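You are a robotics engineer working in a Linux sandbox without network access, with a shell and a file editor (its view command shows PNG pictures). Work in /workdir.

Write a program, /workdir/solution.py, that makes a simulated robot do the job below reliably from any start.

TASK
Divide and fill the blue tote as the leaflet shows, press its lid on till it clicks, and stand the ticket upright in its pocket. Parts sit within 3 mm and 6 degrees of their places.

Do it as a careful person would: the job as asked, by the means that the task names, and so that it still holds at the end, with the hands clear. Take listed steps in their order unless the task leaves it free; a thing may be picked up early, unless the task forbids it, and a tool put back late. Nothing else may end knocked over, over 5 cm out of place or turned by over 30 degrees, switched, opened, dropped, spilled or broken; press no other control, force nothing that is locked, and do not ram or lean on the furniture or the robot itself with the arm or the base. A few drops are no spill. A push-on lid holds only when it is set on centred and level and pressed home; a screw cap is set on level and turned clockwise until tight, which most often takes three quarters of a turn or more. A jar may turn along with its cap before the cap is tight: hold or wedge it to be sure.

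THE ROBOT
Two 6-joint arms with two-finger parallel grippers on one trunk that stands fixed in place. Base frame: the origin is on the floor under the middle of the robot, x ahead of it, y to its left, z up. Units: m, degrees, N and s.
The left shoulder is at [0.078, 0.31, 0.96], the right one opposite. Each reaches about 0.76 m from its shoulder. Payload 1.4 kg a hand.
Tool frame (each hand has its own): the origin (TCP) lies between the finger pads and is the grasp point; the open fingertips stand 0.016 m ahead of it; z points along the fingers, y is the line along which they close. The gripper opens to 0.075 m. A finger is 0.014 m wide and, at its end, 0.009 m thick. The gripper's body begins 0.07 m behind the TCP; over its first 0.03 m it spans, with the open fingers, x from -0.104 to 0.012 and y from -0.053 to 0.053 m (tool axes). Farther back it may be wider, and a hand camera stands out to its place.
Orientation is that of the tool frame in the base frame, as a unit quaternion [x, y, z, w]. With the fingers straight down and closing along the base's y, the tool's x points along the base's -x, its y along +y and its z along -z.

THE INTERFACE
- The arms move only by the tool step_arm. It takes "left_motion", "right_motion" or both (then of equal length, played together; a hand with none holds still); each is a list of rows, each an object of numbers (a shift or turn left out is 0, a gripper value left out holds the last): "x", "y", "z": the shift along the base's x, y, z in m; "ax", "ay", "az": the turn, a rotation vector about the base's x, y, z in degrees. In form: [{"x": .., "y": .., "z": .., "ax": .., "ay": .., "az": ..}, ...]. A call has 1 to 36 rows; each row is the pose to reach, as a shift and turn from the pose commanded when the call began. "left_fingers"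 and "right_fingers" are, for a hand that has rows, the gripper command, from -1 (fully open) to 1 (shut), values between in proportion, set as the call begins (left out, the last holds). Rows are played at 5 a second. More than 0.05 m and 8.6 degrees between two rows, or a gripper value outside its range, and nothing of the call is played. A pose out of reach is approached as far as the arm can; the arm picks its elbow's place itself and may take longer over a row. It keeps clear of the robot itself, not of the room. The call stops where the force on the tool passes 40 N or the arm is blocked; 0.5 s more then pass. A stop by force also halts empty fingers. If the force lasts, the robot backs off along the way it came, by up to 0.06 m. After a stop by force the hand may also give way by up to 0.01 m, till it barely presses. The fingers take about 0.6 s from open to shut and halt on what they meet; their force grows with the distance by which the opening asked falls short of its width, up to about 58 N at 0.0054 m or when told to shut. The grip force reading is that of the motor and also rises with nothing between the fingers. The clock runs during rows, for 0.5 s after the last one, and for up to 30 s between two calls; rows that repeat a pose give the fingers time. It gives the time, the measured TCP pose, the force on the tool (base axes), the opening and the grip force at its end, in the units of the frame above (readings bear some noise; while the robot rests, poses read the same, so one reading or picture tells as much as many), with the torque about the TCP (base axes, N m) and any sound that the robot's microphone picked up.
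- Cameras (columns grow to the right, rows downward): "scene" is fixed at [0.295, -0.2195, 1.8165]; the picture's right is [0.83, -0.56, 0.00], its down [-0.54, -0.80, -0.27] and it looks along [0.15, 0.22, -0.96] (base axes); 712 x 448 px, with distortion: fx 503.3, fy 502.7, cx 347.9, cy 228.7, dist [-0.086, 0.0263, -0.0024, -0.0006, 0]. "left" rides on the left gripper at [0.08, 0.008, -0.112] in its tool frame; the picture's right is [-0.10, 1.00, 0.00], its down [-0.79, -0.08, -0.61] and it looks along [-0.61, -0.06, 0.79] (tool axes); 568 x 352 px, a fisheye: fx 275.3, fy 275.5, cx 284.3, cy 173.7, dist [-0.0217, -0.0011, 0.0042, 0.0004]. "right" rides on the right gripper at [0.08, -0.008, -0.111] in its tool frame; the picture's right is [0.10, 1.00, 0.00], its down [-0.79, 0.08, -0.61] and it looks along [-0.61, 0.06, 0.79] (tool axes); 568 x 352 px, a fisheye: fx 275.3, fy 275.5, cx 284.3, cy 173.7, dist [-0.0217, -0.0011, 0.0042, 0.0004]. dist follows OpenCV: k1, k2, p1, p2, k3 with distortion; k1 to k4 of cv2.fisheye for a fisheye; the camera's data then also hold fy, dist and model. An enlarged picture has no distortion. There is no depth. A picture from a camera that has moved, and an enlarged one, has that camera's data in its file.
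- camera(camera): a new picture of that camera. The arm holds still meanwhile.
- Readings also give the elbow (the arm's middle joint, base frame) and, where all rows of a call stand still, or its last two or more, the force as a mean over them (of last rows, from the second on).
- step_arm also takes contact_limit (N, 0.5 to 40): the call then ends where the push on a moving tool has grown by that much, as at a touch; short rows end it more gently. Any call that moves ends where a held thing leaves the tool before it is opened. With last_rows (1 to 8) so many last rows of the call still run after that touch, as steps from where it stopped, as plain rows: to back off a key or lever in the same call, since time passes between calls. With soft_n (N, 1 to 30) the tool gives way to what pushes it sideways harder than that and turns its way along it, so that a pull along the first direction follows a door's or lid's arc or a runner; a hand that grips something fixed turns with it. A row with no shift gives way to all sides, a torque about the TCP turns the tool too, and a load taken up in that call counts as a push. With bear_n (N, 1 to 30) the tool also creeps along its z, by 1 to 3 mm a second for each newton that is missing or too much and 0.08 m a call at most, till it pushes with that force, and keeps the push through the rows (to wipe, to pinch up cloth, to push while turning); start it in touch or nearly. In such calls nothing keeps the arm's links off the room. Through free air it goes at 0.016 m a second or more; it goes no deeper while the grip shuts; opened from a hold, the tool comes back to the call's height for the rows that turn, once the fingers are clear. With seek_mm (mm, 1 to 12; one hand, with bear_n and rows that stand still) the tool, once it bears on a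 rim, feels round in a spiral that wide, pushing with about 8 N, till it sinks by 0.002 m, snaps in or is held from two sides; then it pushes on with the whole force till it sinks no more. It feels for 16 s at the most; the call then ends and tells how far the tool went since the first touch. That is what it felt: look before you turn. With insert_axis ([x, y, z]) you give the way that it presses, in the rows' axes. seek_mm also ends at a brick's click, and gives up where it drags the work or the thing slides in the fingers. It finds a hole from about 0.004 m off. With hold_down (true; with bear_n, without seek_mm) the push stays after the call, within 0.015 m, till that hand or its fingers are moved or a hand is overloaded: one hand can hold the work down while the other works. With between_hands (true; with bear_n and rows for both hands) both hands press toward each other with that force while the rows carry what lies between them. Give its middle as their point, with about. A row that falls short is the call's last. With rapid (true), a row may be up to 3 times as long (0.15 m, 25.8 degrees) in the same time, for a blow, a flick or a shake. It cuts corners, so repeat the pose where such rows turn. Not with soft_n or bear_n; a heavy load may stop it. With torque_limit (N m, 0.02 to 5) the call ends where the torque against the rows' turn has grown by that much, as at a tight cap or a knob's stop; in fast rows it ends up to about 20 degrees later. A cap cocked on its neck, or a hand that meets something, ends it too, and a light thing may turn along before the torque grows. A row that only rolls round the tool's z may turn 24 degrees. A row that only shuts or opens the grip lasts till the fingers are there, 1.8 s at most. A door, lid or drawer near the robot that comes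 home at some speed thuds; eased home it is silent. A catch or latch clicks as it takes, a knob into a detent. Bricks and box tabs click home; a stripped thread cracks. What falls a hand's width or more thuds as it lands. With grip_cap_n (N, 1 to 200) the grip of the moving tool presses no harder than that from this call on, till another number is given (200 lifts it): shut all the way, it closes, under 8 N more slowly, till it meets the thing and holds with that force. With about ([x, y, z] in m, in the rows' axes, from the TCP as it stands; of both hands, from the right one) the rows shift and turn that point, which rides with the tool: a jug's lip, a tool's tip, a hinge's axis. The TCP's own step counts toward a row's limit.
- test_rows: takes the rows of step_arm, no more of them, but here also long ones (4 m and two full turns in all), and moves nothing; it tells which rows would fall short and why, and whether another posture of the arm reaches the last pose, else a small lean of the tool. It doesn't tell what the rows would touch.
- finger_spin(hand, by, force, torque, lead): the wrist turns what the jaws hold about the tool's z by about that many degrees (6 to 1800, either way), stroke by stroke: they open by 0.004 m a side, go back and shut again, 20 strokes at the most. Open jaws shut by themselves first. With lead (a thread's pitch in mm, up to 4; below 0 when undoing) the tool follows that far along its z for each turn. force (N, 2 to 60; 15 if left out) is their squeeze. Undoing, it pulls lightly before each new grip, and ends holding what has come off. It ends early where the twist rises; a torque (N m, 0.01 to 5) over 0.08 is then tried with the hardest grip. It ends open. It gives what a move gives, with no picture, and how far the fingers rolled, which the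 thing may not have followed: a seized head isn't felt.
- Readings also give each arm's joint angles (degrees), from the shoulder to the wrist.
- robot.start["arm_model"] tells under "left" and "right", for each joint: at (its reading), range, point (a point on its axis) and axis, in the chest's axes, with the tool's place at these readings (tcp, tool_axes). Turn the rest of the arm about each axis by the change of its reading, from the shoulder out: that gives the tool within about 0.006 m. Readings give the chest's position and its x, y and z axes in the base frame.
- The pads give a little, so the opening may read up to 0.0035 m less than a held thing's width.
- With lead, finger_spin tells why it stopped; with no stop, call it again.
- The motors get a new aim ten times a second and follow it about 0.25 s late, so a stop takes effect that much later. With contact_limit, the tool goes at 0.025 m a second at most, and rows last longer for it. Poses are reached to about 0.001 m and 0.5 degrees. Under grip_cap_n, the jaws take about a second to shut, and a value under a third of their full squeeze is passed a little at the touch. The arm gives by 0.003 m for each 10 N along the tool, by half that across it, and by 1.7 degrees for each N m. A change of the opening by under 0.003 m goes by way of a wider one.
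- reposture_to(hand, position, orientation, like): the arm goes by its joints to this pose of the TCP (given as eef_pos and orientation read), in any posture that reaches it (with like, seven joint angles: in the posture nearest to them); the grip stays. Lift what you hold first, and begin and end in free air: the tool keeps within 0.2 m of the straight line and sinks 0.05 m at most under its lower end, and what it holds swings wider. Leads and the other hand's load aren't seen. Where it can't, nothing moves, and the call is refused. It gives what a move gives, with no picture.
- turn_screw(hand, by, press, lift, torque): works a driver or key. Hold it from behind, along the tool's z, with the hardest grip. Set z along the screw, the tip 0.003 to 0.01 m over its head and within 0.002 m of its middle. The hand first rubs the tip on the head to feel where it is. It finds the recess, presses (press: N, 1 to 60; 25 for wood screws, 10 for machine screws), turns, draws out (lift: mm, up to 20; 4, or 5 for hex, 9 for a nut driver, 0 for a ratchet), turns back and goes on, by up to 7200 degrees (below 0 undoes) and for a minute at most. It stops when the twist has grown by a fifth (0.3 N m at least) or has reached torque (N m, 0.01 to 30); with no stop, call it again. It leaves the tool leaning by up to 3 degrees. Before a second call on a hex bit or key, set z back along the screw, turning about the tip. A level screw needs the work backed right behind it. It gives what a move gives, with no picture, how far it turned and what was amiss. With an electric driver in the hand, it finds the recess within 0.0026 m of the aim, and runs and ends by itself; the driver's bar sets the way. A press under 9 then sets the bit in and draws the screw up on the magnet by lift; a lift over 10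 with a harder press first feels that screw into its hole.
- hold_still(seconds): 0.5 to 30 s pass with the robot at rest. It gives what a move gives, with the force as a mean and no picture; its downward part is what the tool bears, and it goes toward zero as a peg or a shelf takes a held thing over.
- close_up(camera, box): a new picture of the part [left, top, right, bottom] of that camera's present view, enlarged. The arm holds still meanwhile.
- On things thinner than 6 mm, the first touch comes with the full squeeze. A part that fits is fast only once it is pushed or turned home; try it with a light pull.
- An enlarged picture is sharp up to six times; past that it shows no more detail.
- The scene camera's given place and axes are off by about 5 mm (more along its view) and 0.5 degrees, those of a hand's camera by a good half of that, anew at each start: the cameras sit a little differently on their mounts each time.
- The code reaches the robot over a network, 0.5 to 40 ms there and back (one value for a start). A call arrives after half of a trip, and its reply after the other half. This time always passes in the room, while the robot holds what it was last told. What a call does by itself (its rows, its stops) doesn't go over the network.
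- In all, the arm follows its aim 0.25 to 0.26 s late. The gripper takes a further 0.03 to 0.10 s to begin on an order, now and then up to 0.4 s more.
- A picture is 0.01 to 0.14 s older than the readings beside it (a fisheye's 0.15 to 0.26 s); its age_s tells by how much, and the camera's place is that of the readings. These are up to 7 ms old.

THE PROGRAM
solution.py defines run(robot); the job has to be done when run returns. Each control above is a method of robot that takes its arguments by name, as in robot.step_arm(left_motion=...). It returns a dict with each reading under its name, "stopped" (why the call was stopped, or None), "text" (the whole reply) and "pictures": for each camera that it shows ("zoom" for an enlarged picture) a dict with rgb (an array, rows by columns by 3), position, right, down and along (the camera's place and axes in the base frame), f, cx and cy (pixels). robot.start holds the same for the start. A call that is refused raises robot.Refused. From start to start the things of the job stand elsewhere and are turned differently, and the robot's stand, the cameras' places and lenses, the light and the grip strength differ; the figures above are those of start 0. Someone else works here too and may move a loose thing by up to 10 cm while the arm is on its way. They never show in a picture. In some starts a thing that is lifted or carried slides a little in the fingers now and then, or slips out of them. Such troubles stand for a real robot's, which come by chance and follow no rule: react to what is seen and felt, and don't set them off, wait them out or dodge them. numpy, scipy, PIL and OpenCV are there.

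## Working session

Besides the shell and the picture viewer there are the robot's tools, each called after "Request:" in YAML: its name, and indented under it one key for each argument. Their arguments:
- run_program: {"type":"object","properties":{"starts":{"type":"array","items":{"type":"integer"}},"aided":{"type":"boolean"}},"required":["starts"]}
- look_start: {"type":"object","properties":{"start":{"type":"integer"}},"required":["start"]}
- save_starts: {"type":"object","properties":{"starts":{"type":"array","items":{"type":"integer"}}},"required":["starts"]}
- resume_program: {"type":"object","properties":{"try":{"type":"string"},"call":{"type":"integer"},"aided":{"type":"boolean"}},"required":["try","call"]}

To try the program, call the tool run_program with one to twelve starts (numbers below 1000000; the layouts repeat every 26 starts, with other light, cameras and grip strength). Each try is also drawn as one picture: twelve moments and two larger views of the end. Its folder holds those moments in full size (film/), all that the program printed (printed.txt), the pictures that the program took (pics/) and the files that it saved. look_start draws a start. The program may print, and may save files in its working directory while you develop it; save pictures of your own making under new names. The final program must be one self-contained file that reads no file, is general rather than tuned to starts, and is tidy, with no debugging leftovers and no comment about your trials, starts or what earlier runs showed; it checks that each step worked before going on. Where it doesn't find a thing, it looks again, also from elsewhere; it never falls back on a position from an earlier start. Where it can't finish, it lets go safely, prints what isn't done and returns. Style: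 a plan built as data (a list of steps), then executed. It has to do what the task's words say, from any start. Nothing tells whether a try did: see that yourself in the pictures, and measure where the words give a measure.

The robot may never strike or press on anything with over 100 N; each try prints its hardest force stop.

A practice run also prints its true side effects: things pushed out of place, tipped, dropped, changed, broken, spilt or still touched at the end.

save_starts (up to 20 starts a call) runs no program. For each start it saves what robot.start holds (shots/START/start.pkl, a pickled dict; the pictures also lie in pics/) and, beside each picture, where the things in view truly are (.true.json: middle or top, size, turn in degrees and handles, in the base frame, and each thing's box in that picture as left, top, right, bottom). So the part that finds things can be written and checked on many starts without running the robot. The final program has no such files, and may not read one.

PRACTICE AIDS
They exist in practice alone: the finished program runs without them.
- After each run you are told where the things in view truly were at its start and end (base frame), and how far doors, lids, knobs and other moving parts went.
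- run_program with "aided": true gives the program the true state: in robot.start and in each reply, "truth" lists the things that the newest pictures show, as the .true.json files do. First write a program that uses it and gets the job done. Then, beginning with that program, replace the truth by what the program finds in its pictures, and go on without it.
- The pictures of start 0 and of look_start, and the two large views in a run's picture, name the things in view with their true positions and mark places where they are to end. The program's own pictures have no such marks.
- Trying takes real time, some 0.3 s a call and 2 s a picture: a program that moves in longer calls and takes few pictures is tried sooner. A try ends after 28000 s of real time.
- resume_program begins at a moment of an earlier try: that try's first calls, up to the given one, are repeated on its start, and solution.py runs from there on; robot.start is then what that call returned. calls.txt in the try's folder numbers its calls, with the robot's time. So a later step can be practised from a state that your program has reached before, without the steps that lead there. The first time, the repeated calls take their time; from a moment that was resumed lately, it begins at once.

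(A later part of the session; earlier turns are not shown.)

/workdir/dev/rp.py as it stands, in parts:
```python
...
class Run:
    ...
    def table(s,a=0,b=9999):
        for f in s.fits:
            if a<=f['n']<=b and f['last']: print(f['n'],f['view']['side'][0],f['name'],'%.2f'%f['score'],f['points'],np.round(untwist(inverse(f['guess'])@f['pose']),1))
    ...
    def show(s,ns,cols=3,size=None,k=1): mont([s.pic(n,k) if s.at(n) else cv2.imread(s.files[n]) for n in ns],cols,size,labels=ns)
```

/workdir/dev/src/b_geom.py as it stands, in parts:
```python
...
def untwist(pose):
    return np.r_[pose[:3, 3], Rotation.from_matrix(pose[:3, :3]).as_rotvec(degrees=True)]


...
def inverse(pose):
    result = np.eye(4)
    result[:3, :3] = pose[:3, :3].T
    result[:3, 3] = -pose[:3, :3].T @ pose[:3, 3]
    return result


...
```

Request:
run_program:
  starts: [52,74,62,55,61,75]
  aided: true

```text
start 52: the program ran to its end; ended at 872 s after 373 calls; force stops 0; side effects: none; picture: runs/029_start52/film.png
truly, at the start (base frame, m): blue tote middle [0.452, -0.001, 0.765], turned 16.0 degrees; long divider middle [0.476, 0.22, 0.765], turned -76.0 degrees; short divider middle [0.549, 0.238, 0.765], turned -76.0 degrees; long divider middle [0.513, 0.229, 0.765], turned -76.0 degrees; short divider middle [0.586, 0.247, 0.765], turned -76.0 degrees; blacked spacer tube middle [0.526, 0.115, 0.77], turned -104.0 degrees; blacked spacer tube middle [0.527, -0.427, 0.77], turned 141.0 degrees; blacked spacer tube middle [0.522, -0.165, 0.77], turned -121.0 degrees; grooved chrome ferrule middle [0.469, -0.13, 0.77], turned -27.0 degrees; grooved chrome ferrule middle [0.469, -0.22, 0.77], turned 127.0 degrees; grooved chrome ferrule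 middle [0.589, -0.254, 0.77], turned -9.0 degrees; anodised grip sleeve middle [0.596, -0.377, 0.77], turned 52.0 degrees; anodised grip sleeve middle [0.396, 0.128, 0.77], turned 105.0 degrees; anodised grip sleeve middle [0.445, -0.35, 0.77], turned 115.0 degrees; batch ticket middle [0.439, 0.211, 0.768], turned -76.0 degrees; tote lid middle [0.653, -0.009, 0.767], turned -92.0 degrees
truly, at the end (base frame, m): blue tote middle [0.44, -0.002, 0.765], turned -52.0 degrees; long divider middle [0.454, 0.009, 0.766], turned -52.0 degrees; short divider middle [0.431, 0.018, 0.766], turned 38.0 degrees; long divider middle [0.425, -0.014, 0.766], turned -52.0 degrees; short divider middle [0.457, -0.016, 0.766], turned 38.0 degrees; blacked spacer tube middle [0.526, 0.115, 0.77], turned -104.0 degrees; blacked spacer tube middle [0.527, -0.427, 0.77], turned 141.0 degrees; blacked spacer tube middle [0.522, -0.165, 0.77], turned -121.0 degrees; grooved chrome ferrule middle [0.469, -0.13, 0.77], turned -27.0 degrees; grooved chrome ferrule middle [0.469, -0.22, 0.77], turned 127.0 degrees; grooved chrome ferrule middle [0.589, -0.254, 0.77], turned -9.0 degrees; anodised grip sleeve middle [0.596, -0.377, 0.77], turned 52.0 degrees; anodised grip sleeve middle [0.189, -0.013, 0.063], turned 102.0 degrees; anodised grip sleeve middle [0.47, 0.023, 0.777], turned 169.0 degrees; batch ticket middle [0.434, 0.211, 0.768], turned -77.0 degrees; tote lid middle [0.634, -0.022, 0.767], turned -92.0 degrees
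#39 FOUND tote [480.5 -18.8 742.9] [ 27.  -13.4  -0.4] 0 [(0.99, 529), (0.99, 529)]
Trouble while trying to turn the tote towards the left hand: the tote wasn't where it had been
#70 RELAY lid [655.5 -24.4 740. ] [633.8 -39.7 740. ] right 46
  #230 stopped in row 9 (left hand): the held thing left the tool; the commanded pose is now the measured one ['heard: thud']
Trouble while trying to stand a red sleeve in its cell: the left arm stopped: stopped in row 9 (left hand): the held thing left the tool; the commanded pose is now the measured one
#231 DROP red sleeve [405.1 119.5 823. ] [-127.4   41.5   80.6]
Trouble while trying to stand a red sleeve in its cell: the red sleeve can't be found
Trouble while trying to stand a red sleeve in its cell: the red sleeve can't be found
Trouble while trying to stand a red sleeve in its cell: the red sleeve can't be found
Trouble while trying to stand a red sleeve in its cell: the red sleeve can't be found
Trouble while trying to stand a red sleeve in its cell: the red sleeve can't be found
Trouble while trying to stand a red sleeve in its cell: the red sleeve can't be found
Not done: stand a red sleeve in its cell; stand a red sleeve in its cell; stand a chrome ferrule in its cell; stand a chrome ferrule in its cell; stand a chrome ferrule in its cell; stand a black tube in its cell; stand a black tube in its cell; stand a black tube in its cell; press the lid on till it clicks; stand the ticket in its pocket; see that the ticket stands upright
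calls 373 time 872.4

start 74: the program ran to its end; ended at 1174 s after 655 calls; force stops 0; side effects: none; picture: runs/029_start74/film.png
truly, at the start (base frame, m): blue tote middle [0.487, 0.171, 0.765], turned 70.0 degrees; long divider middle [0.471, 0.358, 0.765], turned -81.0 degrees; short divider middle [0.546, 0.371, 0.765], turned -81.0 degrees; long divider middle [0.509, 0.365, 0.765], turned -81.0 degrees; short divider middle [0.584, 0.377, 0.765], turned -81.0 degrees; blacked spacer tube middle [0.383, -0.071, 0.77], turned 161.0 degrees; blacked spacer tube middle [0.609, -0.014, 0.77], turned 164.0 degrees; blacked spacer tube middle [0.387, -0.173, 0.77], turned -46.0 degrees; grooved chrome ferrule middle [0.536, -0.037, 0.77], turned -86.0 degrees; grooved chrome ferrule middle [0.501, -0.091, 0.77], turned 85.0 degrees; grooved chrome ferrule middle [0.671, -0.17, 0.77], turned 152.0 degrees; anodised grip sleeve middle [0.684, -0.088, 0.77], turned -102.0 degrees; anodised grip sleeve middle [0.433, -0.017, 0.77], turned -103.0 degrees; anodised grip sleeve middle [0.562, -0.12, 0.77], turned 173.0 degrees; batch ticket middle [0.434, 0.352, 0.768], turned -81.0 degrees; tote lid middle [0.656, 0.166, 0.767], turned -86.0 degrees
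truly, at the end (base frame, m): blue tote middle [0.479, 0.17, 0.765], turned -31.0 degrees; long divider middle [0.488, 0.186, 0.766], turned -31.0 degrees; short divider middle [0.463, 0.186, 0.766], turned 59.0 degrees; long divider middle [0.469, 0.155, 0.766], turned -31.0 degrees; short divider middle [0.5, 0.164, 0.766], turned 59.0 degrees; blacked spacer tube middle [0.462, 0.143, 0.777], turned 99.0 degrees; blacked spacer tube middle [0.5, 0.119, 0.777], turned 163.0 degrees; blacked spacer tube middle [0.424, 0.162, 0.777], turned 58.0 degrees; grooved chrome ferrule middle [0.479, 0.171, 0.777], turned 4.0 degrees; grooved chrome ferrule middle [0.441, 0.193, 0.777], turned 114.0 degrees; grooved chrome ferrule middle [0.515, 0.147, 0.777], turned -60.0 degrees; anodised grip sleeve middle [0.536, 0.183, 0.777], turned -88.0 degrees; anodised grip sleeve middle [0.499, 0.204, 0.777], turned -26.0 degrees; anodised grip sleeve middle [0.463, 0.226, 0.777], turned -158.0 degrees; batch ticket middle [0.45, 0.121, 0.769], turned 149.0 degrees; tote lid middle [0.481, 0.175, 0.808], turned -31.0 degrees
#52 DRAW 1 [inf 2.2 2.1 1.9 1.8 1.8 1.7 1.7 1.6]
#53 DRAW [-0.3 11.1  1.1  0.6  0.7  1.1]
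#173 RELAY red sleeve [682.9 -89.8 740. ] [658.4 -53.3 740. ] right 52
Trouble while trying to stand a chrome ferrule in its cell: the chrome ferrule stands 2.9 mm off its place
Trouble while trying to stand a black tube in its cell: the black tube stands 2.5 mm off its place
Trouble while trying to stand a black tube in its cell: the black tube doesn't go into its cell
Trouble while trying to stand a black tube in its cell: the black tube doesn't go into its cell
Trouble while trying to stand a black tube in its cell: the black tube doesn't go into its cell
Trouble while trying to stand a black tube in its cell: the black tube stands 2.8 mm off its place
The tote is filled and shut, and the ticket stands in its pocket.
calls 655 time 1174.3

start 62: the program ran to its end; ended at 253 s after 131 calls; force stops 1, the hardest at 40 N; side effects: pt tote is still touched; picture: runs/029_start62/film.png
truly, at the start (base frame, m): blue tote middle [0.477, 0.09, 0.765], turned -90.0 degrees; long divider middle [0.528, 0.346, 0.765], turned -106.0 degrees; short divider middle [0.601, 0.326, 0.765], turned -106.0 degrees; long divider middle [0.565, 0.336, 0.765], turned -106.0 degrees; short divider middle [0.638, 0.316, 0.765], turned -106.0 degrees; blacked spacer tube middle [0.584, -0.143, 0.77], turned -69.0 degrees; blacked spacer tube middle [0.377, 0.013, 0.77], turned -47.0 degrees; blacked spacer tube middle [0.492, -0.185, 0.77], turned 158.0 degrees; grooved chrome ferrule middle [0.511, -0.112, 0.77], turned 67.0 degrees; grooved chrome ferrule middle [0.396, -0.047, 0.77], turned -8.0 degrees; grooved chrome ferrule middle [0.628, -0.023, 0.77], turned -80.0 degrees; anodised grip sleeve middle [0.76, -0.183, 0.77], turned 106.0 degrees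; anodised grip sleeve middle [0.635, -0.264, 0.77], turned -23.0 degrees; anodised grip sleeve middle [0.479, -0.273, 0.77], turned -80.0 degrees; batch ticket middle [0.492, 0.357, 0.768], turned -106.0 degrees; tote lid middle [0.642, 0.137, 0.767], turned 79.0 degrees
truly, at the end (base frame, m): blue tote middle [0.275, 0.327, 0.985], turned -87.0 degrees; long divider middle [0.528, 0.346, 0.765], turned -106.0 degrees; short divider middle [0.601, 0.326, 0.765], turned -106.0 degrees; long divider middle [0.565, 0.336, 0.765], turned -106.0 degrees; short divider middle [0.638, 0.316, 0.765], turned -106.0 degrees; blacked spacer tube middle [0.584, -0.143, 0.77], turned -69.0 degrees; blacked spacer tube middle [0.377, 0.013, 0.77], turned -47.0 degrees; blacked spacer tube middle [0.492, -0.185, 0.77], turned 158.0 degrees; grooved chrome ferrule middle [0.511, -0.112, 0.77], turned 67.0 degrees; grooved chrome ferrule middle [0.396, -0.047, 0.77], turned -8.0 degrees; grooved chrome ferrule middle [0.628, -0.023, 0.77], turned -80.0 degrees; anodised grip sleeve middle [0.76, -0.183, 0.77], turned 106.0 degrees; anodised grip sleeve middle [0.635, -0.264, 0.77], turned -23.0 degrees; anodised grip sleeve middle [0.479, -0.273, 0.77], turned -80.0 degrees; batch ticket middle [0.492, 0.357, 0.768], turned -106.0 degrees; tote lid middle [0.642, 0.137, 0.767], turned 79.0 degrees
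Trouble while trying to turn the tote towards the left hand: the fingers missed the tote
Trouble while trying to turn the tote towards the left hand: the fingers missed the tote
Trouble while trying to turn the tote towards the left hand: the fingers missed the tote
Trouble while trying to turn the tote towards the left hand: the fingers missed the tote
Trouble while trying to turn the tote towards the left hand: the left arm stopped: stopped in row 1 (left hand): the force on the tool passed its limit at 40 N (the readings are from after the stop); the commanded pose is now the measured one
Trouble while trying to turn the tote towards the left hand: the tote can't be found
Trouble while trying to turn the tote towards the left hand: the tote can't be found
Not done: turn the tote towards the left hand; have the lid within reach; slot in a long divider; slot in a long divider; slot in a short divider; slot in a short divider; stand a red sleeve in its cell; stand a red sleeve in its cell; stand a red sleeve in its cell; stand a chrome ferrule in its cell; stand a chrome ferrule in its cell; stand a chrome ferrule in its cell; stand a black tube in its cell; stand a black tube in its cell; stand a black tube in its cell; press the lid on till it clicks; stand the ticket in its pocket; see that the ticket stands upright
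calls 131 time 253.4

start 55: the program ran to its end; ended at 1798 s after 1027 calls; force stops 0; side effects: none; picture: runs/029_start55/film.png
truly, at the start (base frame, m): blue tote middle [0.38, 0.044, 0.765], turned -92.0 degrees; long divider middle [0.393, 0.262, 0.765], turned -73.0 degrees; short divider middle [0.466, 0.284, 0.765], turned -73.0 degrees; long divider middle [0.429, 0.273, 0.765], turned -73.0 degrees; short divider middle [0.502, 0.295, 0.765], turned -73.0 degrees; blacked spacer tube middle [0.268, 0.073, 0.77], turned -153.0 degrees; blacked spacer tube middle [0.315, -0.099, 0.77], turned 11.0 degrees; blacked spacer tube middle [0.366, -0.234, 0.77], turned 95.0 degrees; grooved chrome ferrule middle [0.333, -0.337, 0.77], turned 104.0 degrees; grooved chrome ferrule middle [0.316, -0.196, 0.77], turned -109.0 degrees; grooved chrome ferrule middle [0.521, 0.148, 0.77], turned -131.0 degrees; anodised grip sleeve middle [0.558, -0.295, 0.77], turned 42.0 degrees; anodised grip sleeve middle [0.558, -0.088, 0.77], turned 24.0 degrees; anodised grip sleeve middle [0.429, -0.189, 0.77], turned 79.0 degrees; batch ticket middle [0.356, 0.251, 0.768], turned -73.0 degrees; tote lid middle [0.551, 0.032, 0.767], turned -88.0 degrees
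truly, at the end (base frame, m): blue tote middle [0.377, 0.048, 0.765], turned -49.0 degrees; long divider middle [0.363, 0.035, 0.766], turned -49.0 degrees; short divider middle [0.367, 0.067, 0.766], turned 41.0 degrees; long divider middle [0.391, 0.06, 0.766], turned -49.0 degrees; short divider middle [0.395, 0.035, 0.766], turned 41.0 degrees; blacked spacer tube middle [0.378, -0.009, 0.777], turned -12.0 degrees; blacked spacer tube middle [0.35, 0.025, 0.777], turned 20.0 degrees; blacked spacer tube middle [0.322, 0.057, 0.777], turned -109.0 degrees; grooved chrome ferrule middle [0.405, 0.014, 0.777], turned 157.0 degrees; grooved chrome ferrule middle [0.35, 0.081, 0.777], turned -40.0 degrees; grooved chrome ferrule middle [0.375, 0.051, 0.777], turned -76.0 degrees; anodised grip sleeve middle [0.404, 0.074, 0.777], turned 86.0 degrees; anodised grip sleeve middle [0.434, 0.039, 0.777], turned -4.0 degrees; anodised grip sleeve middle [0.382, 0.106, 0.777], turned 165.0 degrees; batch ticket middle [0.384, 0.056, 0.858], turned -49.0 degrees; tote lid middle [0.381, 0.051, 0.809], turned -49.0 degrees
Trouble while trying to stand a chrome ferrule in its cell: the chrome ferrule stands 2.9 mm off its place
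Trouble while trying to stand a chrome ferrule in its cell: the chrome ferrule stands 2.9 mm off its place
Trouble while trying to stand a black tube in its cell: the black tube stands 2.3 mm off its place
Trouble while trying to stand a black tube in its cell: the black tube stands 3.0 mm off its place
Trouble while trying to stand the ticket in its pocket: the ticket doesn't go into the pocket
Trouble while trying to stand the ticket in its pocket: the ticket doesn't go into the pocket
Trouble while trying to stand the ticket in its pocket: the ticket doesn't go into the pocket
Trouble while trying to stand the ticket in its pocket: the ticket doesn't go into the pocket
Trouble while trying to stand the ticket in its pocket: the ticket doesn't go into the pocket
Trouble while trying to stand the ticket in its pocket: the ticket doesn't go into the pocket
Trouble while trying to stand the ticket in its pocket: the ticket doesn't go into the pocket
Not done: stand the ticket in its pocket; see that the ticket stands upright
calls 1027 time 1797.9

start 61: the program ran to its end; ended at 772 s after 368 calls; force stops 0; side effects: none; picture: runs/029_start61/film.png
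truly, at the start (base frame, m): blue tote middle [0.433, 0.179, 0.765], turned 61.0 degrees; long divider middle [0.475, 0.372, 0.765], turned -90.0 degrees; short divider middle [0.551, 0.372, 0.765], turned -90.0 degrees; long divider middle [0.513, 0.372, 0.765], turned -90.0 degrees; short divider middle [0.589, 0.372, 0.765], turned -90.0 degrees; blacked spacer tube middle [0.363, 0.356, 0.77], turned 29.0 degrees; blacked spacer tube middle [0.521, -0.198, 0.77], turned 83.0 degrees; blacked spacer tube middle [0.514, -0.094, 0.77], turned 109.0 degrees; grooved chrome ferrule middle [0.428, -0.101, 0.77], turned 135.0 degrees; grooved chrome ferrule middle [0.543, -0.27, 0.77], turned -170.0 degrees; grooved chrome ferrule middle [0.588, 0.245, 0.77], turned -119.0 degrees; anodised grip sleeve middle [0.353, -0.193, 0.77], turned -32.0 degrees; anodised grip sleeve middle [0.571, -0.132, 0.77], turned -144.0 degrees; anodised grip sleeve middle [0.384, -0.02, 0.77], turned -70.0 degrees; batch ticket middle [0.437, 0.371, 0.768], turned -90.0 degrees; tote lid middle [0.601, 0.103, 0.767], turned -93.0 degrees
truly, at the end (base frame, m): blue tote middle [0.433, 0.187, 0.765], turned 145.0 degrees; long divider middle [0.423, 0.172, 0.766], turned 145.0 degrees; short divider middle [0.447, 0.17, 0.766], turned -125.0 degrees; long divider middle [0.444, 0.202, 0.766], turned 145.0 degrees; short divider middle [0.413, 0.195, 0.766], turned -125.0 degrees; blacked spacer tube middle [0.363, 0.356, 0.77], turned 29.0 degrees; blacked spacer tube middle [0.521, -0.198, 0.77], turned 83.0 degrees; blacked spacer tube middle [0.514, -0.094, 0.77], turned 109.0 degrees; grooved chrome ferrule middle [0.44, -0.044, 0.755], turned 153.0 degrees; grooved chrome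 ferrule middle [0.467, 0.162, 0.777], turned -97.0 degrees; grooved chrome ferrule middle [0.434, 0.186, 0.777], turned -122.0 degrees; anodised grip sleeve middle [0.443, 0.13, 0.777], turned -1.0 degrees; anodised grip sleeve middle [0.373, 0.179, 0.777], turned -149.0 degrees; anodised grip sleeve middle [0.41, 0.153, 0.777], turned 17.0 degrees; batch ticket middle [0.422, 0.38, 0.768], turned -99.0 degrees; tote lid middle [0.601, 0.103, 0.767], turned -93.0 degrees
Trouble while trying to find the things on the table: the lid isn't seen clearly
#85 DRAW 3 [inf 3.3 inf 2.4 inf 2.1 inf 1.7 2. ]
#86 DRAW [ 0.4 16.9  1.2  2.7  0.9  1.8]
Trouble while trying to stand a chrome ferrule in its cell: the chrome ferrule stands 2.6 mm off its place
Trouble while trying to stand a chrome ferrule in its cell: the left arm stopped: stopped in row 7 (left hand): the held thing left the tool; the commanded pose is now the measured one
#305 DROP chrome ferrule [486.1  16.1 860. ] [-131.   126.2  115.1]
#326 FOUND chrome ferrule [ 711.6 -348.9  755. ] [ 225.4 -365.1   15. ] 90 [(0.75, 168)]
#326 RELAY chrome ferrule [ 564.3 -261.9  740. ] [ 465.4 -148.9  740. ] right 22
Trouble while trying to stand a chrome ferrule in its cell: the chrome ferrule is out of reach
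Trouble while trying to stand a chrome ferrule in its cell: the chrome ferrule is out of reach
Trouble while trying to stand a chrome ferrule in its cell: the chrome ferrule is out of reach
Trouble while trying to stand a chrome ferrule in its cell: the chrome ferrule is out of reach
Trouble while trying to stand a chrome ferrule in its cell: the chrome ferrule is out of reach
Trouble while trying to stand a chrome ferrule in its cell: the chrome ferrule is out of reach
Trouble while trying to stand a chrome ferrule in its cell: the chrome ferrule is out of reach
Not done: stand a chrome ferrule in its cell; stand a black tube in its cell; stand a black tube in its cell; stand a black tube in its cell; press the lid on till it clicks; stand the ticket in its pocket; see that the ticket stands upright
calls 368 time 772.2

start 75: the program ran to its end; ended at 253 s after 125 calls; force stops 0; side effects: none; picture: runs/029_start75/film.png
truly, at the start (base frame, m): blue tote middle [0.487, 0.178, 0.765], turned -93.0 degrees; long divider middle [0.535, 0.452, 0.765], turned -115.0 degrees; short divider middle [0.604, 0.42, 0.765], turned -115.0 degrees; long divider middle [0.569, 0.436, 0.765], turned -115.0 degrees; short divider middle [0.638, 0.404, 0.765], turned -115.0 degrees; blacked spacer tube middle [0.603, -0.044, 0.77], turned 33.0 degrees; blacked spacer tube middle [0.405, -0.039, 0.77], turned 72.0 degrees; blacked spacer tube middle [0.484, -0.157, 0.77], turned 114.0 degrees; grooved chrome ferrule middle [0.64, 0.103, 0.77], turned 5.0 degrees; grooved chrome ferrule middle [0.372, 0.099, 0.77], turned -21.0 degrees; grooved chrome ferrule middle [0.431, 0.339, 0.77], turned -139.0 degrees; anodised grip sleeve middle [0.668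, 0.005, 0.77], turned -12.0 degrees; anodised grip sleeve middle [0.422, 0.016, 0.77], turned 70.0 degrees; anodised grip sleeve middle [0.472, -0.079, 0.77], turned 25.0 degrees; batch ticket middle [0.5, 0.468, 0.768], turned -115.0 degrees; tote lid middle [0.662, 0.21, 0.767], turned -92.0 degrees
truly, at the end (base frame, m): blue tote middle [0.489, 0.184, 0.765], turned 150.0 degrees; long divider middle [0.48, 0.168, 0.766], turned 150.0 degrees; short divider middle [0.505, 0.169, 0.766], turned -120.0 degrees; long divider middle [0.499, 0.2, 0.766], turned 150.0 degrees; short divider middle [0.642, 0.403, 0.765], turned -115.0 degrees; blacked spacer tube middle [0.603, -0.044, 0.77], turned 33.0 degrees; blacked spacer tube middle [0.405, -0.039, 0.77], turned 72.0 degrees; blacked spacer tube middle [0.484, -0.157, 0.77], turned 114.0 degrees; grooved chrome ferrule middle [0.64, 0.103, 0.77], turned 5.0 degrees; grooved chrome ferrule middle [0.372, 0.099, 0.77], turned -21.0 degrees; grooved chrome ferrule middle [0.431, 0.339, 0.77], turned -139.0 degrees; anodised grip sleeve middle [0.668, 0.005, 0.77], turned -12.0 degrees; anodised grip sleeve middle [0.422, 0.016, 0.77], turned 70.0 degrees; anodised grip sleeve middle [0.472, -0.079, 0.77], turned 25.0 degrees; batch ticket middle [0.504, 0.466, 0.768], turned -114.0 degrees; tote lid middle [0.662, 0.21, 0.767], turned -92.0 degrees
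Trouble while trying to slot in a short divider: the left arm stopped: stopped in row 7 (left hand): the held thing left the tool; the commanded pose is now the measured one
#121 DROP short divider [500.2 183.5 823.3] [-22.9  -4.9  79.8]
#124 FOUND short divider [498.4 179.5 740. ] [-1.7 -4.   0. ] 0 [(0.84, 146)]
Trouble while trying to slot in a short divider: the short divider is out of reach
Trouble while trying to slot in a short divider: the short divider is out of reach
Trouble while trying to slot in a short divider: the short divider is out of reach
Trouble while trying to slot in a short divider: the short divider is out of reach
Trouble while trying to slot in a short divider: the short divider is out of reach
Trouble while trying to slot in a short divider: the short divider is out of reach
Not done: slot in a short divider; slot in a short divider; stand a red sleeve in its cell; stand a red sleeve in its cell; stand a red sleeve in its cell; stand a chrome ferrule in its cell; stand a chrome ferrule in its cell; stand a chrome ferrule in its cell; stand a black tube in its cell; stand a black tube in its cell; stand a black tube in its cell; press the lid on till it clicks; stand the ticket in its pocket; see that the ticket stands upright
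calls 125 time 252.8
```

```bash
cd /workdir/dev; cat > r9.py <<'E'
from rp import *
import sys
for name in sys.argv[1:]:
    R=Run(name); out=[]
    for f in R.fits:
        if f['last'] and tuple(f['spread']) in ((2,1,2,1,2,1),(5,2,6,2,8,2),(1,2,2,2,1,1),(2,5,6,8,2,2)):
            d=untwist(inverse(f['guess'])@f['pose'])
            if np.abs(d[:3]).max()>2.5 or np.abs(d[3:]).max()>3 or f['score']<0.45: out.append('#%d %s s%d %.2f %d %s'%(f['n'],f['name'][:6],f['spread'][2],f['score'],f['points'],np.round(d).astype(int).tolist()))
    print(name,len(out)); print('\n'.join('   '+o for o in out[:14]))
E
python3 r9.py 029_start52 029_start74 029_start55 029_start61 029_start75 027_start26 027_start29
python3 - <<'E'
from rp import *
for name,n in (('029_start52',230),('029_start61',304),('029_start75',120),('027_start29',134)):
    R=Run(name)
    for k in range(n-3,n+2):
        c=R.calls.get(k)
        if c: print(name,k,c['time'],[(c[s+'_width'],c[s+'_grip_force'],c[s+'_eef_pos'][2]) for s in ('left','right')],c['stopped'] and c['stopped'][:50],c.get('heard'))
E
```

```text
029_start52 4
   #209 red sl s2 0.44 118 [0, 0, 0, 0, 0, 0]
   #213 red sl s2 0.43 119 [0, 0, 0, 0, 0, 0]
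   #215 red sl s2 0.43 119 [0, 0, 0, 0, 0, 0]
   #217 red sl s2 0.44 119 [0, 0, 0, 0, 0, 0]
029_start74 0

029_start55 8
   #176 red sl s2 0.45 111 [0, 0, 0, 0, 0, 0]
   #178 red sl s2 0.44 112 [0, 0, 0, 0, 0, 0]
   #180 red sl s2 0.44 111 [0, 0, 0, 0, 0, 0]
   #507 lid s2 0.41 265 [0, 0, -2, -4, 0, 0]
   #507 lid s6 0.92 268 [0, -9, 1, -11, 0, 0]
   #900 ticket s2 0.41 25 [0, 1, 1, -1, 0, 0]
   #900 ticket s6 0.42 25 [0, 1, 1, -1, 0, 0]
   #976 ticket s2 0.43 26 [0, 1, 1, -1, 0, 0]
029_start61 0

029_start75 0

027_start26 6
   #194 red sl s2 0.44 125 [0, 0, 0, 0, 0, 0]
   #196 red sl s2 0.42 121 [0, 0, 0, 0, 0, 0]
   #198 red sl s2 0.44 121 [0, 0, 0, 0, 0, 0]
   #200 red sl s2 0.43 122 [0, 0, 0, 0, 0, 0]
   #440 black  s2 0.53 116 [4, -1, -2, -1, 0, 0]
   #460 black  s2 0.47 112 [3, 0, -2, 0, 0, 0]
027_start29 4
   #180 red sl s2 0.44 119 [0, 0, 0, 0, -1, 0]
   #182 red sl s2 0.42 119 [0, 0, 0, 0, 0, 0]
   #184 red sl s2 0.43 118 [0, 0, 0, 0, 0, 0]
   #186 red sl s2 0.42 118 [0, 0, 0, 0, 0, 0]
029_start52 228 445.6 [(0.0579, 0.0, 0.7983), (0.0428, 0.1, 1.007)] None None
029_start52 229 447.0 [(0.034, 57.4, 0.7983), (0.0428, 0.2, 1.007)] None None
029_start52 230 450.0 [(0.0, 43.9, 0.883), (0.0428, 0.1, 1.0068)] stopped in row 9 (left hand): the held thing left  thud
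029_start52 231 451.9 [(0.0, 44.4, 0.8831), (0.0428, 0.1, 1.0068)] None None
029_start61 301 590.1 [(0.052, 0.1, 0.8038), (0.0434, 0.1, 1.0065)] None None
029_start61 302 591.5 [(0.0289, 49.6, 0.8035), (0.0434, 0.0, 1.0065)] None None
029_start61 303 593.8 [(0.0289, 49.6, 0.8757), (0.0434, 0.1, 1.0065)] None None
029_start61 304 595.7 [(0.0, 38.3, 0.9173), (0.0434, 0.0, 1.0065)] stopped in row 7 (left hand): the held thing left  None
029_start61 305 596.8 [(0.0, 39.2, 0.9179), (0.0434, 0.1, 1.0065)] None None
029_start75 118 241.1 [(0.0014, 54.1, 0.8476), (0.0, 36.7, 1.0039)] None None
029_start75 120 243.1 [(0.0, 41.6, 0.8755), (0.0, 36.2, 1.0039)] stopped in row 7 (left hand): the held thing left  None
029_start75 121 244.2 [(0.0, 42.2, 0.8756), (0.0, 36.0, 1.0039)] None None
027_start29 132 270.2 [(0.0093, 0.1, 1.0026), (0.0578, 0.1, 0.8053)] None None
027_start29 133 271.5 [(0.0093, 0.0, 1.0026), (0.0341, 50.7, 0.8037)] None None
027_start29 134 274.5 [(0.0093, 0.0, 1.0026), (0.0, 38.6, 0.8863)] stopped in row 9 (right hand): the held thing left None
027_start29 135 275.7 [(0.0093, 0.1, 1.0026), (0.0, 38.6, 0.8864)] None None
```

```bash
cd /workdir/dev; head -40 ../runs/029_start62/notes.txt | cut -c1-330; python3 - <<'E'
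from rp import *
R=Run('029_start62'); R.table(28,70)
ns=sorted({f['n'] for f in R.fits if f['last'] and 30<f['n']<70}); print(ns)
R.show(ns[:8],4,450)
E
```

```text
#2 miss [-0.2 -0.4  0.1 -0.2 -0.7 -0.3] [ 0.  -0.2  1.4 -1.2  0.   0. ]
#5 miss [-0.  -0.5  1.7 -0.2 -0.1  0. ] [-0.   0.8 -0.8 -0.1 -0.  -0. ]
#9 miss [-0.1  0.1 -0.7  0.5 -0.5 -0.3] [ 0.  -0.2  1.4 -1.2  0.   0. ]
#12 miss [-0.2 -0.6  1.2 -0.6 -0.5 -0.2] [-0.   0.8 -0.8 -0.1 -0.  -0. ]
#15 miss [-0.3 -1.2  1.  -0.4 -0.3 -0.4] [ 0.   2.2 -0.9 -1.4  0.   0. ]
#17 miss [-0.1  2.  -0.  -0.5 -0.1 -0.1] [ 0.  -0.6  4.5 -3.9  0.   0. ]
#19 miss [-0.4  0.2 -1.4  1.1 -1.1 -0.3] [ 0.   0.4  2.7 -3.1  0.   0. ]
#22 miss [-0.1  2.3 -2.8  2.1 -0.9 -0.1] [ 0.  -0.8  4.9 -4.1  0.   0. ]
#25 miss [-0.1 -0.6 -0.5 -0.2  0.2 -0.3] [ 0.   0.3  2.9 -3.2  0.   0. ]
#27 miss [ 0.2  0.9 -0.2 -0.3  0.2  0.1] [ 0.   0.1  3.2 -3.3  0.   0. ]
#29 miss [-0.4  0.5 -0.8  0.4 -0.8 -0.3] [ 0.   0.7  2.5 -3.2  0.   0. ]
#32 miss [-0.5 -0.5  0.5 -0.7 -0.5 -0.4] [ 0.   0.7  2.5 -3.1  0.   0. ]
#33 chi [0.8 1.7 1.  0.6 0.6 1.8 1.1 0.9] [array([-2.7,  0.7, -0.2,  1.8,  0.8, -2.5]), array([ 2.4, -0.1, -0.6, -4.7, -0.4,  1.3])]
#33 YAW -92.66662902681541 -43.01809909739421
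#34 miss [-0.  -1.2  2.4 -1.7 -0.3 -0.1] [ 0.   1.5  4.2 -5.7 -0.   0. ]
#35 hover tote [ 4.7  1.5  3.3  0.2 -0.3  0. ]
#36 miss [-0.  -1.2  1.8 -1.2 -0.2  0. ] [ 0.   0.8  6.4 -7.2  0.   0. ]
#37 hover tote [ 0.2 -0.7 -1.9  0.3 -0.7 -0. ]
#38 down [ 1.8 -0.1  0.9  0.   0.3 -0. ]
#39 width 5.0
#41 trouble the fingers missed the tote
#41 YAW -92.63815808759227 -43.01809909739421
#42 miss [-0.1 -0.4  1.1 -0.7 -0.1 -0.2] [ 0.   2.2  2.4 -4.6 -0.   0. ]
#43 hover tote [ 1.5 -0.9  1.6  0.3 -0.1 -0.6]
#44 miss [ 0.   0.1 -0.4  0.3 -0.1  0.3] [ 0.   0.7  6.6 -7.3  0.   0. ]
#45 hover tote [-0.5 -0.6 -0.6  0.1  0.1 -0.3]
#46 down [ 2.3  0.2  1.3 -0.   0.4 -0.3]
#47 width 5.0
#49 trouble the fingers missed the tote
#50 YAW -93.51869282427727 -43.01809909739421
#51 miss [-0.1 -1.   1.9 -1.  -0.1  0.2] [ 0.   3.5 -0.1 -3.4 -0.   0. ]
#52 hover tote [ 2.1 -0.1  0.4  0.1  0.  -0.7]
#53 miss [-0.  -0.4  0.4 -0.4  0.1  0.2] [ 0.   0.7  6.6 -7.3  0.   0. ]
#54 hover tote [-1.4  0.  -1.9 -0.1 -0.5 -0.3]
#55 down [ 0.5 -0.3 -0.  -0.2  0.  -0.2]
#56 width 5.3
#58 trouble the fingers missed the tote
#59 YAW -93.98481639713317 -43.01809909739421
#60 miss [-0.   0.3 -0.1  0.4 -0.2 -0.1] [ 0.   2.2  2.4 -4.6 -0.   0. ]
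#61 hover tote [ 3.2 -1.3  2.2  0.2  0.5 -0.7]
33 l tote 0.50 487 [-16.2   5.    6.1   7.6   0.4   2.5]
33 l tote 0.22 539 [-0.2  0.7 -1.5  3.9  1.1  2.9]
33 l tote 0.63 447 [-2.   7.9  5.4 -0.1  5.3 -6.2]
33 l tote 0.40 533 [ 5.1  5.9 -4.9 -2.3 -5.4 -6.3]
35 l tote 0.93 532 [ 2.1  3.8  3.1  0.1 -0.3  0. ]
37 l tote 0.91 628 [-0.4 -0.2 -0.  -0.1 -0.   0. ]
43 l tote 0.94 545 [-1.4 -0.2 -0.4 -0.1  0.1 -0.8]
45 l tote 0.92 628 [ 0.1 -0.6  0.3  0.  -0.  -0.1]
52 l tote 0.93 546 [-0.9  0.1  0.6  0.1 -0.  -0.4]
54 l tote 0.92 628 [ 0.  -0.4 -0.8 -0.  -0.1 -0.1]
61 l tote 0.93 543 [-1.1  0.4  0.4 -0.1  0.1 -0.8]
63 l tote 0.92 628 [-0.7 -0.3  0.   0.1 -0.   0. ]
65 l tote 0.92 628 [-0.4 -0.9 -0.7 -0.1 -0.   0.1]
[33, 35, 37, 43, 45, 52, 54, 61, 63, 65]
```

View /tmp/m.png

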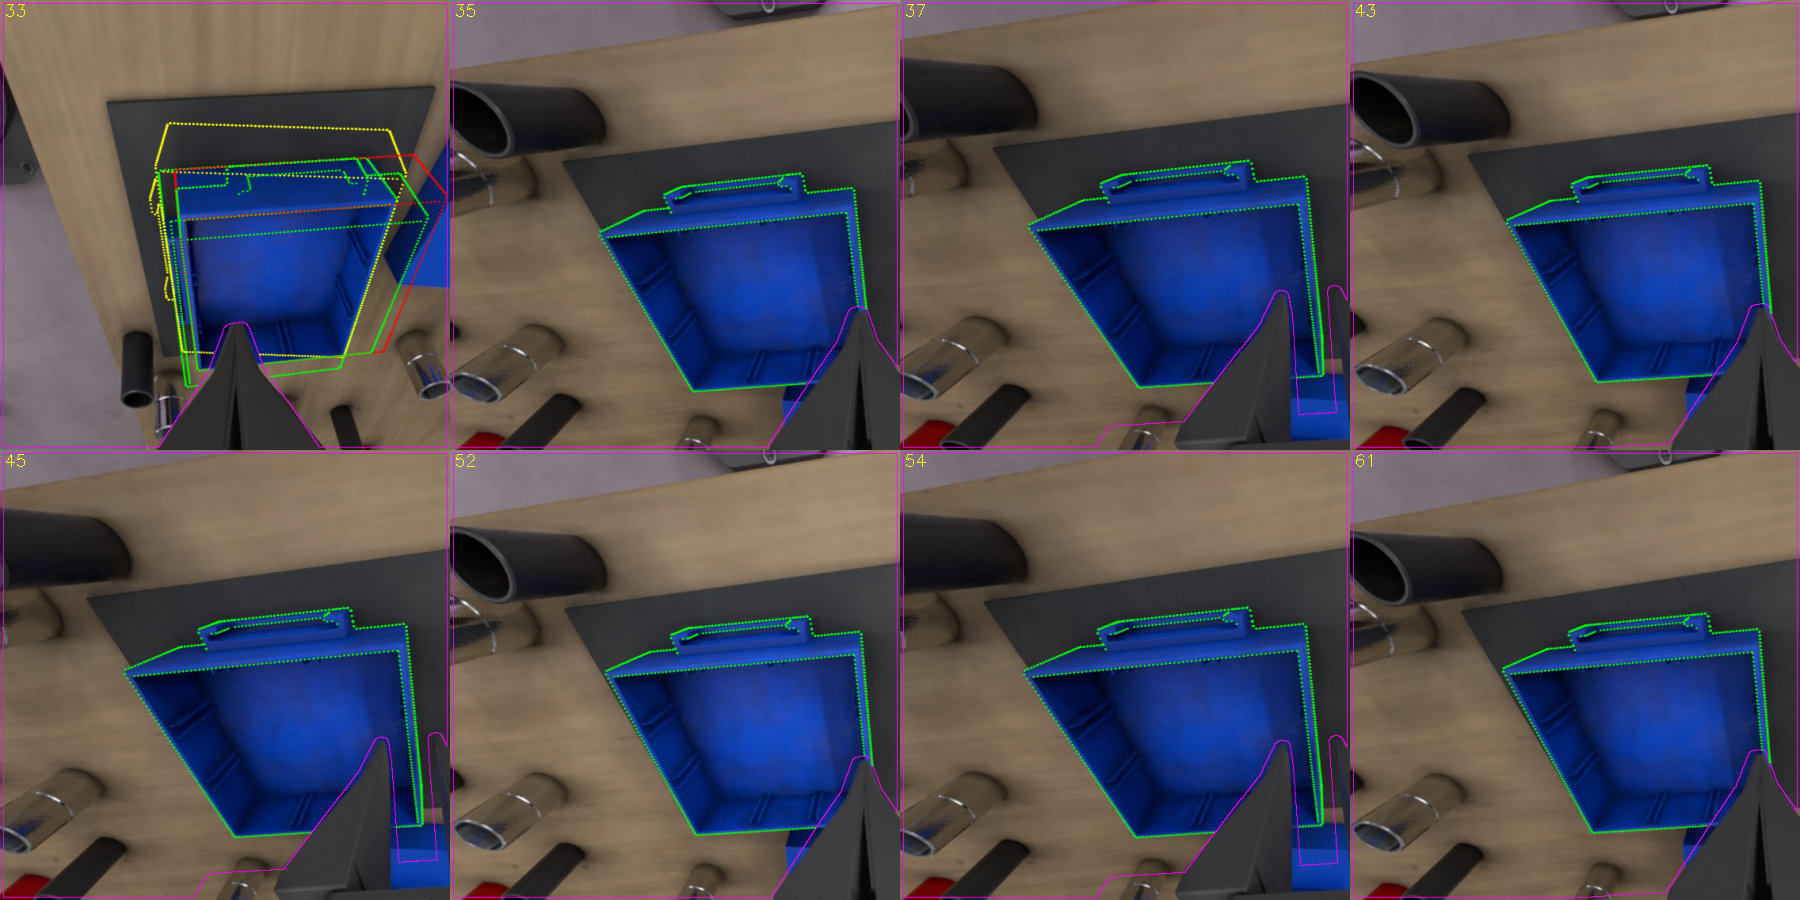

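```bash
cd /workdir/dev; sed -n 40,52p ../runs/029_start62/notes.txt | cut -c1-200; python3 - <<'E'
from rp import *
R=Run('029_start62')
for k in range(64,72):
    c=R.calls.get(k)
    if c: print(k,c['time'],c['left_eef_pos'],c['left_width'],c['left_grip_force'],c['left_ft_force'],c['stopped'] and c['stopped'][:90],c.get('heard'))
for k in (38,39,46,47,55,56):
    c=R.calls.get(k); print(k,c['time'],c['left_eef_pos'],c['left_width'],c['left_grip_force'],c['left_ft_force'])
E
grep -n "TAKE ticket" -A48 ../runs/029_start55/notes.txt | grep -v miss | cut -c1-220
```

```text
#61 hover tote [ 3.2 -1.3  2.2  0.2  0.5 -0.7]
#62 miss [ 0.1  0.  -0.2 -0.2 -0.   0.1] [ 0.   0.6  6.8 -7.4  0.   0. ]
#63 hover tote [-1.9 -1.7 -0.6  0.1 -0.2 -0. ]
#64 miss [ 0.  -0.2  0.7 -0.4 -0.   0.1] [ 0.   0.7  6.6 -7.3  0.   0. ]
#65 hover tote [-0.2 -0.5  0.2  0.  -0.1 -0. ]
#66 down [ 0.4 -1.2  0.6 -0.   0.1  0.1]
#67 width 5.0
#69 trouble the fingers missed the tote
#70 YAW -94.73045924364062 -43.01809909739421
#71 miss [ 0.2  0.1  0.4  0.1  0.1 -0. ] [ 0.   2.6  2.1 -4.7 -0.   0. ]
#72 hover tote [ 3.9 -1.2  3.5 -0.1  0.5 -0.7]
#73 miss [-0.1 -0.6 -0.7  0.2 -0.   0.1] [ 0.   0.6  6.8 -7.4  0.   0. ]
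#74 hover tote [-4.2 -0.6 -7.9  0.  -0.9 -0.1]
64 138.5 [0.4719, 0.1647, 0.8209] 0.0239 0.1 [0.2, 0.7, 0.0] None None
66 140.2 [0.4716, 0.1647, 0.7928] 0.0239 0.0 [-1.0, 0.7, 0.6] None None
67 141.6 [0.4716, 0.1644, 0.7927] 0.005 58.0 [-0.9, 0.9, 2.2] None None
68 142.9 [0.4709, 0.1643, 0.7919] 0.0241 0.1 [-4.1, 2.7, 0.7] None None
69 145.1 [0.4731, 0.1653, 0.8609] 0.0241 0.1 [8.5, -2.1, 0.0] None None
70 146.7 [0.4715, 0.1666, 0.8618] 0.0241 0.0 [2.2, -1.5, 0.5] None None
71 150.3 [0.4715, 0.1643, 0.8527] 0.0 44.7 [-5.7, 1.7, -1.7] None None
38 92.8 [0.4684, 0.1616, 0.7929] 0.0239 0.1 [-1.2, 0.9, 1.3]
39 94.1 [0.4695, 0.1594, 0.7925] 0.005 57.8 [0.3, 0.0, 1.2]
46 107.3 [0.4681, 0.1629, 0.7934] 0.0242 0.0 [2.8, -0.2, 0.8]
47 108.6 [0.4699, 0.1615, 0.7918] 0.005 58.2 [2.8, -0.9, 1.2]
55 121.0 [0.4707, 0.1626, 0.7936] 0.024 0.1 [-0.1, 0.6, 0.5]
56 122.3 [0.4716, 0.1632, 0.7942] 0.0053 58.0 [-1.1, -0.3, 2.1]
436:#526 TAKE ticket left 0 4.1
438-#529 hover rack [-4.9  1.4 -4.6  0.7  2.3  0.3]
440-#531 hover rack [ 1.3 -0.9 -2.  -0.   0.4 -0.1]
441-#532 down [ 2.5 -0.   1.1 -0.   0.   0. ]
442-#533 width 62.7
444-#537 hover tote [ 0.   2.9 -0.7 -1.2  1.4 -0.1]
446-#539 hover tote [ 0.5 -0.2  0.2  0.1  0.  -0.1]
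447-#539 go [   0.4   -2.3   44.2  126.7 -126.7   -0.5]
448-#540 go (22, 17) [-40.3 -64.9  22.5  23.6 -65.6  17.9] [ 7.9  4.1 -1. ] [0.9, -2.1, 3.0]
449-#541 go (22, 17) [-40.7 -61.9  21.8  23.2 -61.8  17.1] [ 7.7  4.2 -0.2] [-1.8, -1.6, 2.6]
450-#542 go (38, 15) [-38.8 -62.7  22.3  24.8 -62.6  15. ] [ 7.8  6.6 -0.3] [-5.9, 1.8, 2.6]
451-#543 go (41, 15) [-37.7 -62.8  22.6  25.8 -62.6  14.6] [ 7.9  7.2 -0.3] [-5.4, 3.7, 3.1]
452-#544 go (44, 15) [-37.1 -62.2  22.5  26.4 -61.9  14.2] [ 7.9  7.5 -0.3] [-5.0, 2.7, 3.1]
453-#545 go (47, 15) [-36.6 -62.6  22.4  26.8 -62.3  13.5] [ 7.8  8.  -0.3] [-5.8, 3.3, 2.8]
454-#546 go (50, 15) [-35.8 -62.6  22.   27.5 -62.3  12.5] [ 7.8  8.5 -0.3] [-6.4, 3.3, 3.3]
455-#547 go (53, 15) [-35.5 -62.7  22.7  27.7 -62.3  12.7] [ 7.9  9.  -0.3] [-6.8, 3.8, 2.5]
456-#548 go (34, 8, 6.5) [-35.2 -62.6  21.7  28.5 -62.5  15.2] [ 7.4  5.9 -0.4] [-0.8, -3.5, 7.0]
457-#549 go True [-37.1 -63.8  21.8  26.6 -64.1  15.5]
459-#552 hover tote [-3.8 -2.9 -2.1 -0.3 -0.2  0.2]
461-#554 hover tote [ 0.1  0.1  1.7 -0.1  0.  -0.2]
462-#554 go [   0.5   -2.4   44.1  126.6 -126.7   -0.4]
463-#555 go (22, 17) [-39.9 -66.3  22.5  23.9 -67.3  17.7] [ 8.2  4.3 -1.2] [1.8, -0.5, 1.4]
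464-#556 go (22, 17) [-40.4 -63.4  22.   23.5 -63.3  17.2] [ 8.   4.3 -0.2] [-0.4, -3.3, 2.8]
465-#557 go (38, 15) [-37.  -61.9  22.7  26.6 -61.2  16. ] [8.2 6.1 0.2] [-4.5, 2.2, 2.8]
466-#558 go (41, 15) [-36.2 -62.3  23.   27.4 -61.6  15.9] [8.1 6.4 0.2] [-4.6, 2.7, 3.4]
467-#559 go (44, 15) [-35.6 -62.4  22.9  27.9 -61.6  15.3] [8.1 6.9 0.2] [-5.2, 2.8, 3.0]
468-#560 go (47, 15) [-35.8 -62.4  22.8  27.7 -61.5  14.4] [8.2 7.6 0.3] [-7.3, 4.2, 3.1]
469-#561 go (50, 15) [-35.6 -62.8  23.2  27.7 -61.9  14.1] [8.1 8.2 0.2] [-5.5, 4.6, 2.1]
470-#562 go (53, 15) [-36.1 -62.5  23.5  27.2 -61.5  13.8] [8.1 8.8 0.3] [-6.0, 3.8, 2.7]
471-#563 go (34, 8, 6.5) [-36.  -62.   21.5  27.7 -61.8  15. ] [ 7.8  5.8 -0.2] [1.1, -5.6, 6.5]
472-#564 go True [-37.2 -63.9  21.6  26.5 -64.   14.9]
474-#567 hover tote [-2.4 -1.5 -0.6  0.3  0.3  0.5]
476-#569 hover tote [ 2.6  1.7 -0.  -0.1 -0.2  0. ]
478-#571 hover tote [ 0.9 -3.4  7.9 -0.4  0.  -0.1]
480-#573 hover tote [-0.9  1.2 -5.9  0.3  0.1  0.1]
481-#573 go [   0.5   -2.4   44.1  126.5 -126.8   -0.3]
482-#574 go (22, 17) [-42.5 -66.3  22.9  21.3 -66.9  17.6] [ 8.1  4.7 -0.9] [0.4, 0.6, 2.8]
483-#575 go (22, 17) [-42.3 -63.2  23.1  21.5 -63.2  17.7] [ 8.1  4.7 -0.3] [-0.7, -2.1, 3.4]
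484-#576 go (38, 15) [-39.1 -62.   22.4  24.5 -61.5  15. ] [ 8.1  6.7 -0. ] [-3.4, 1.9, 3.6]
```

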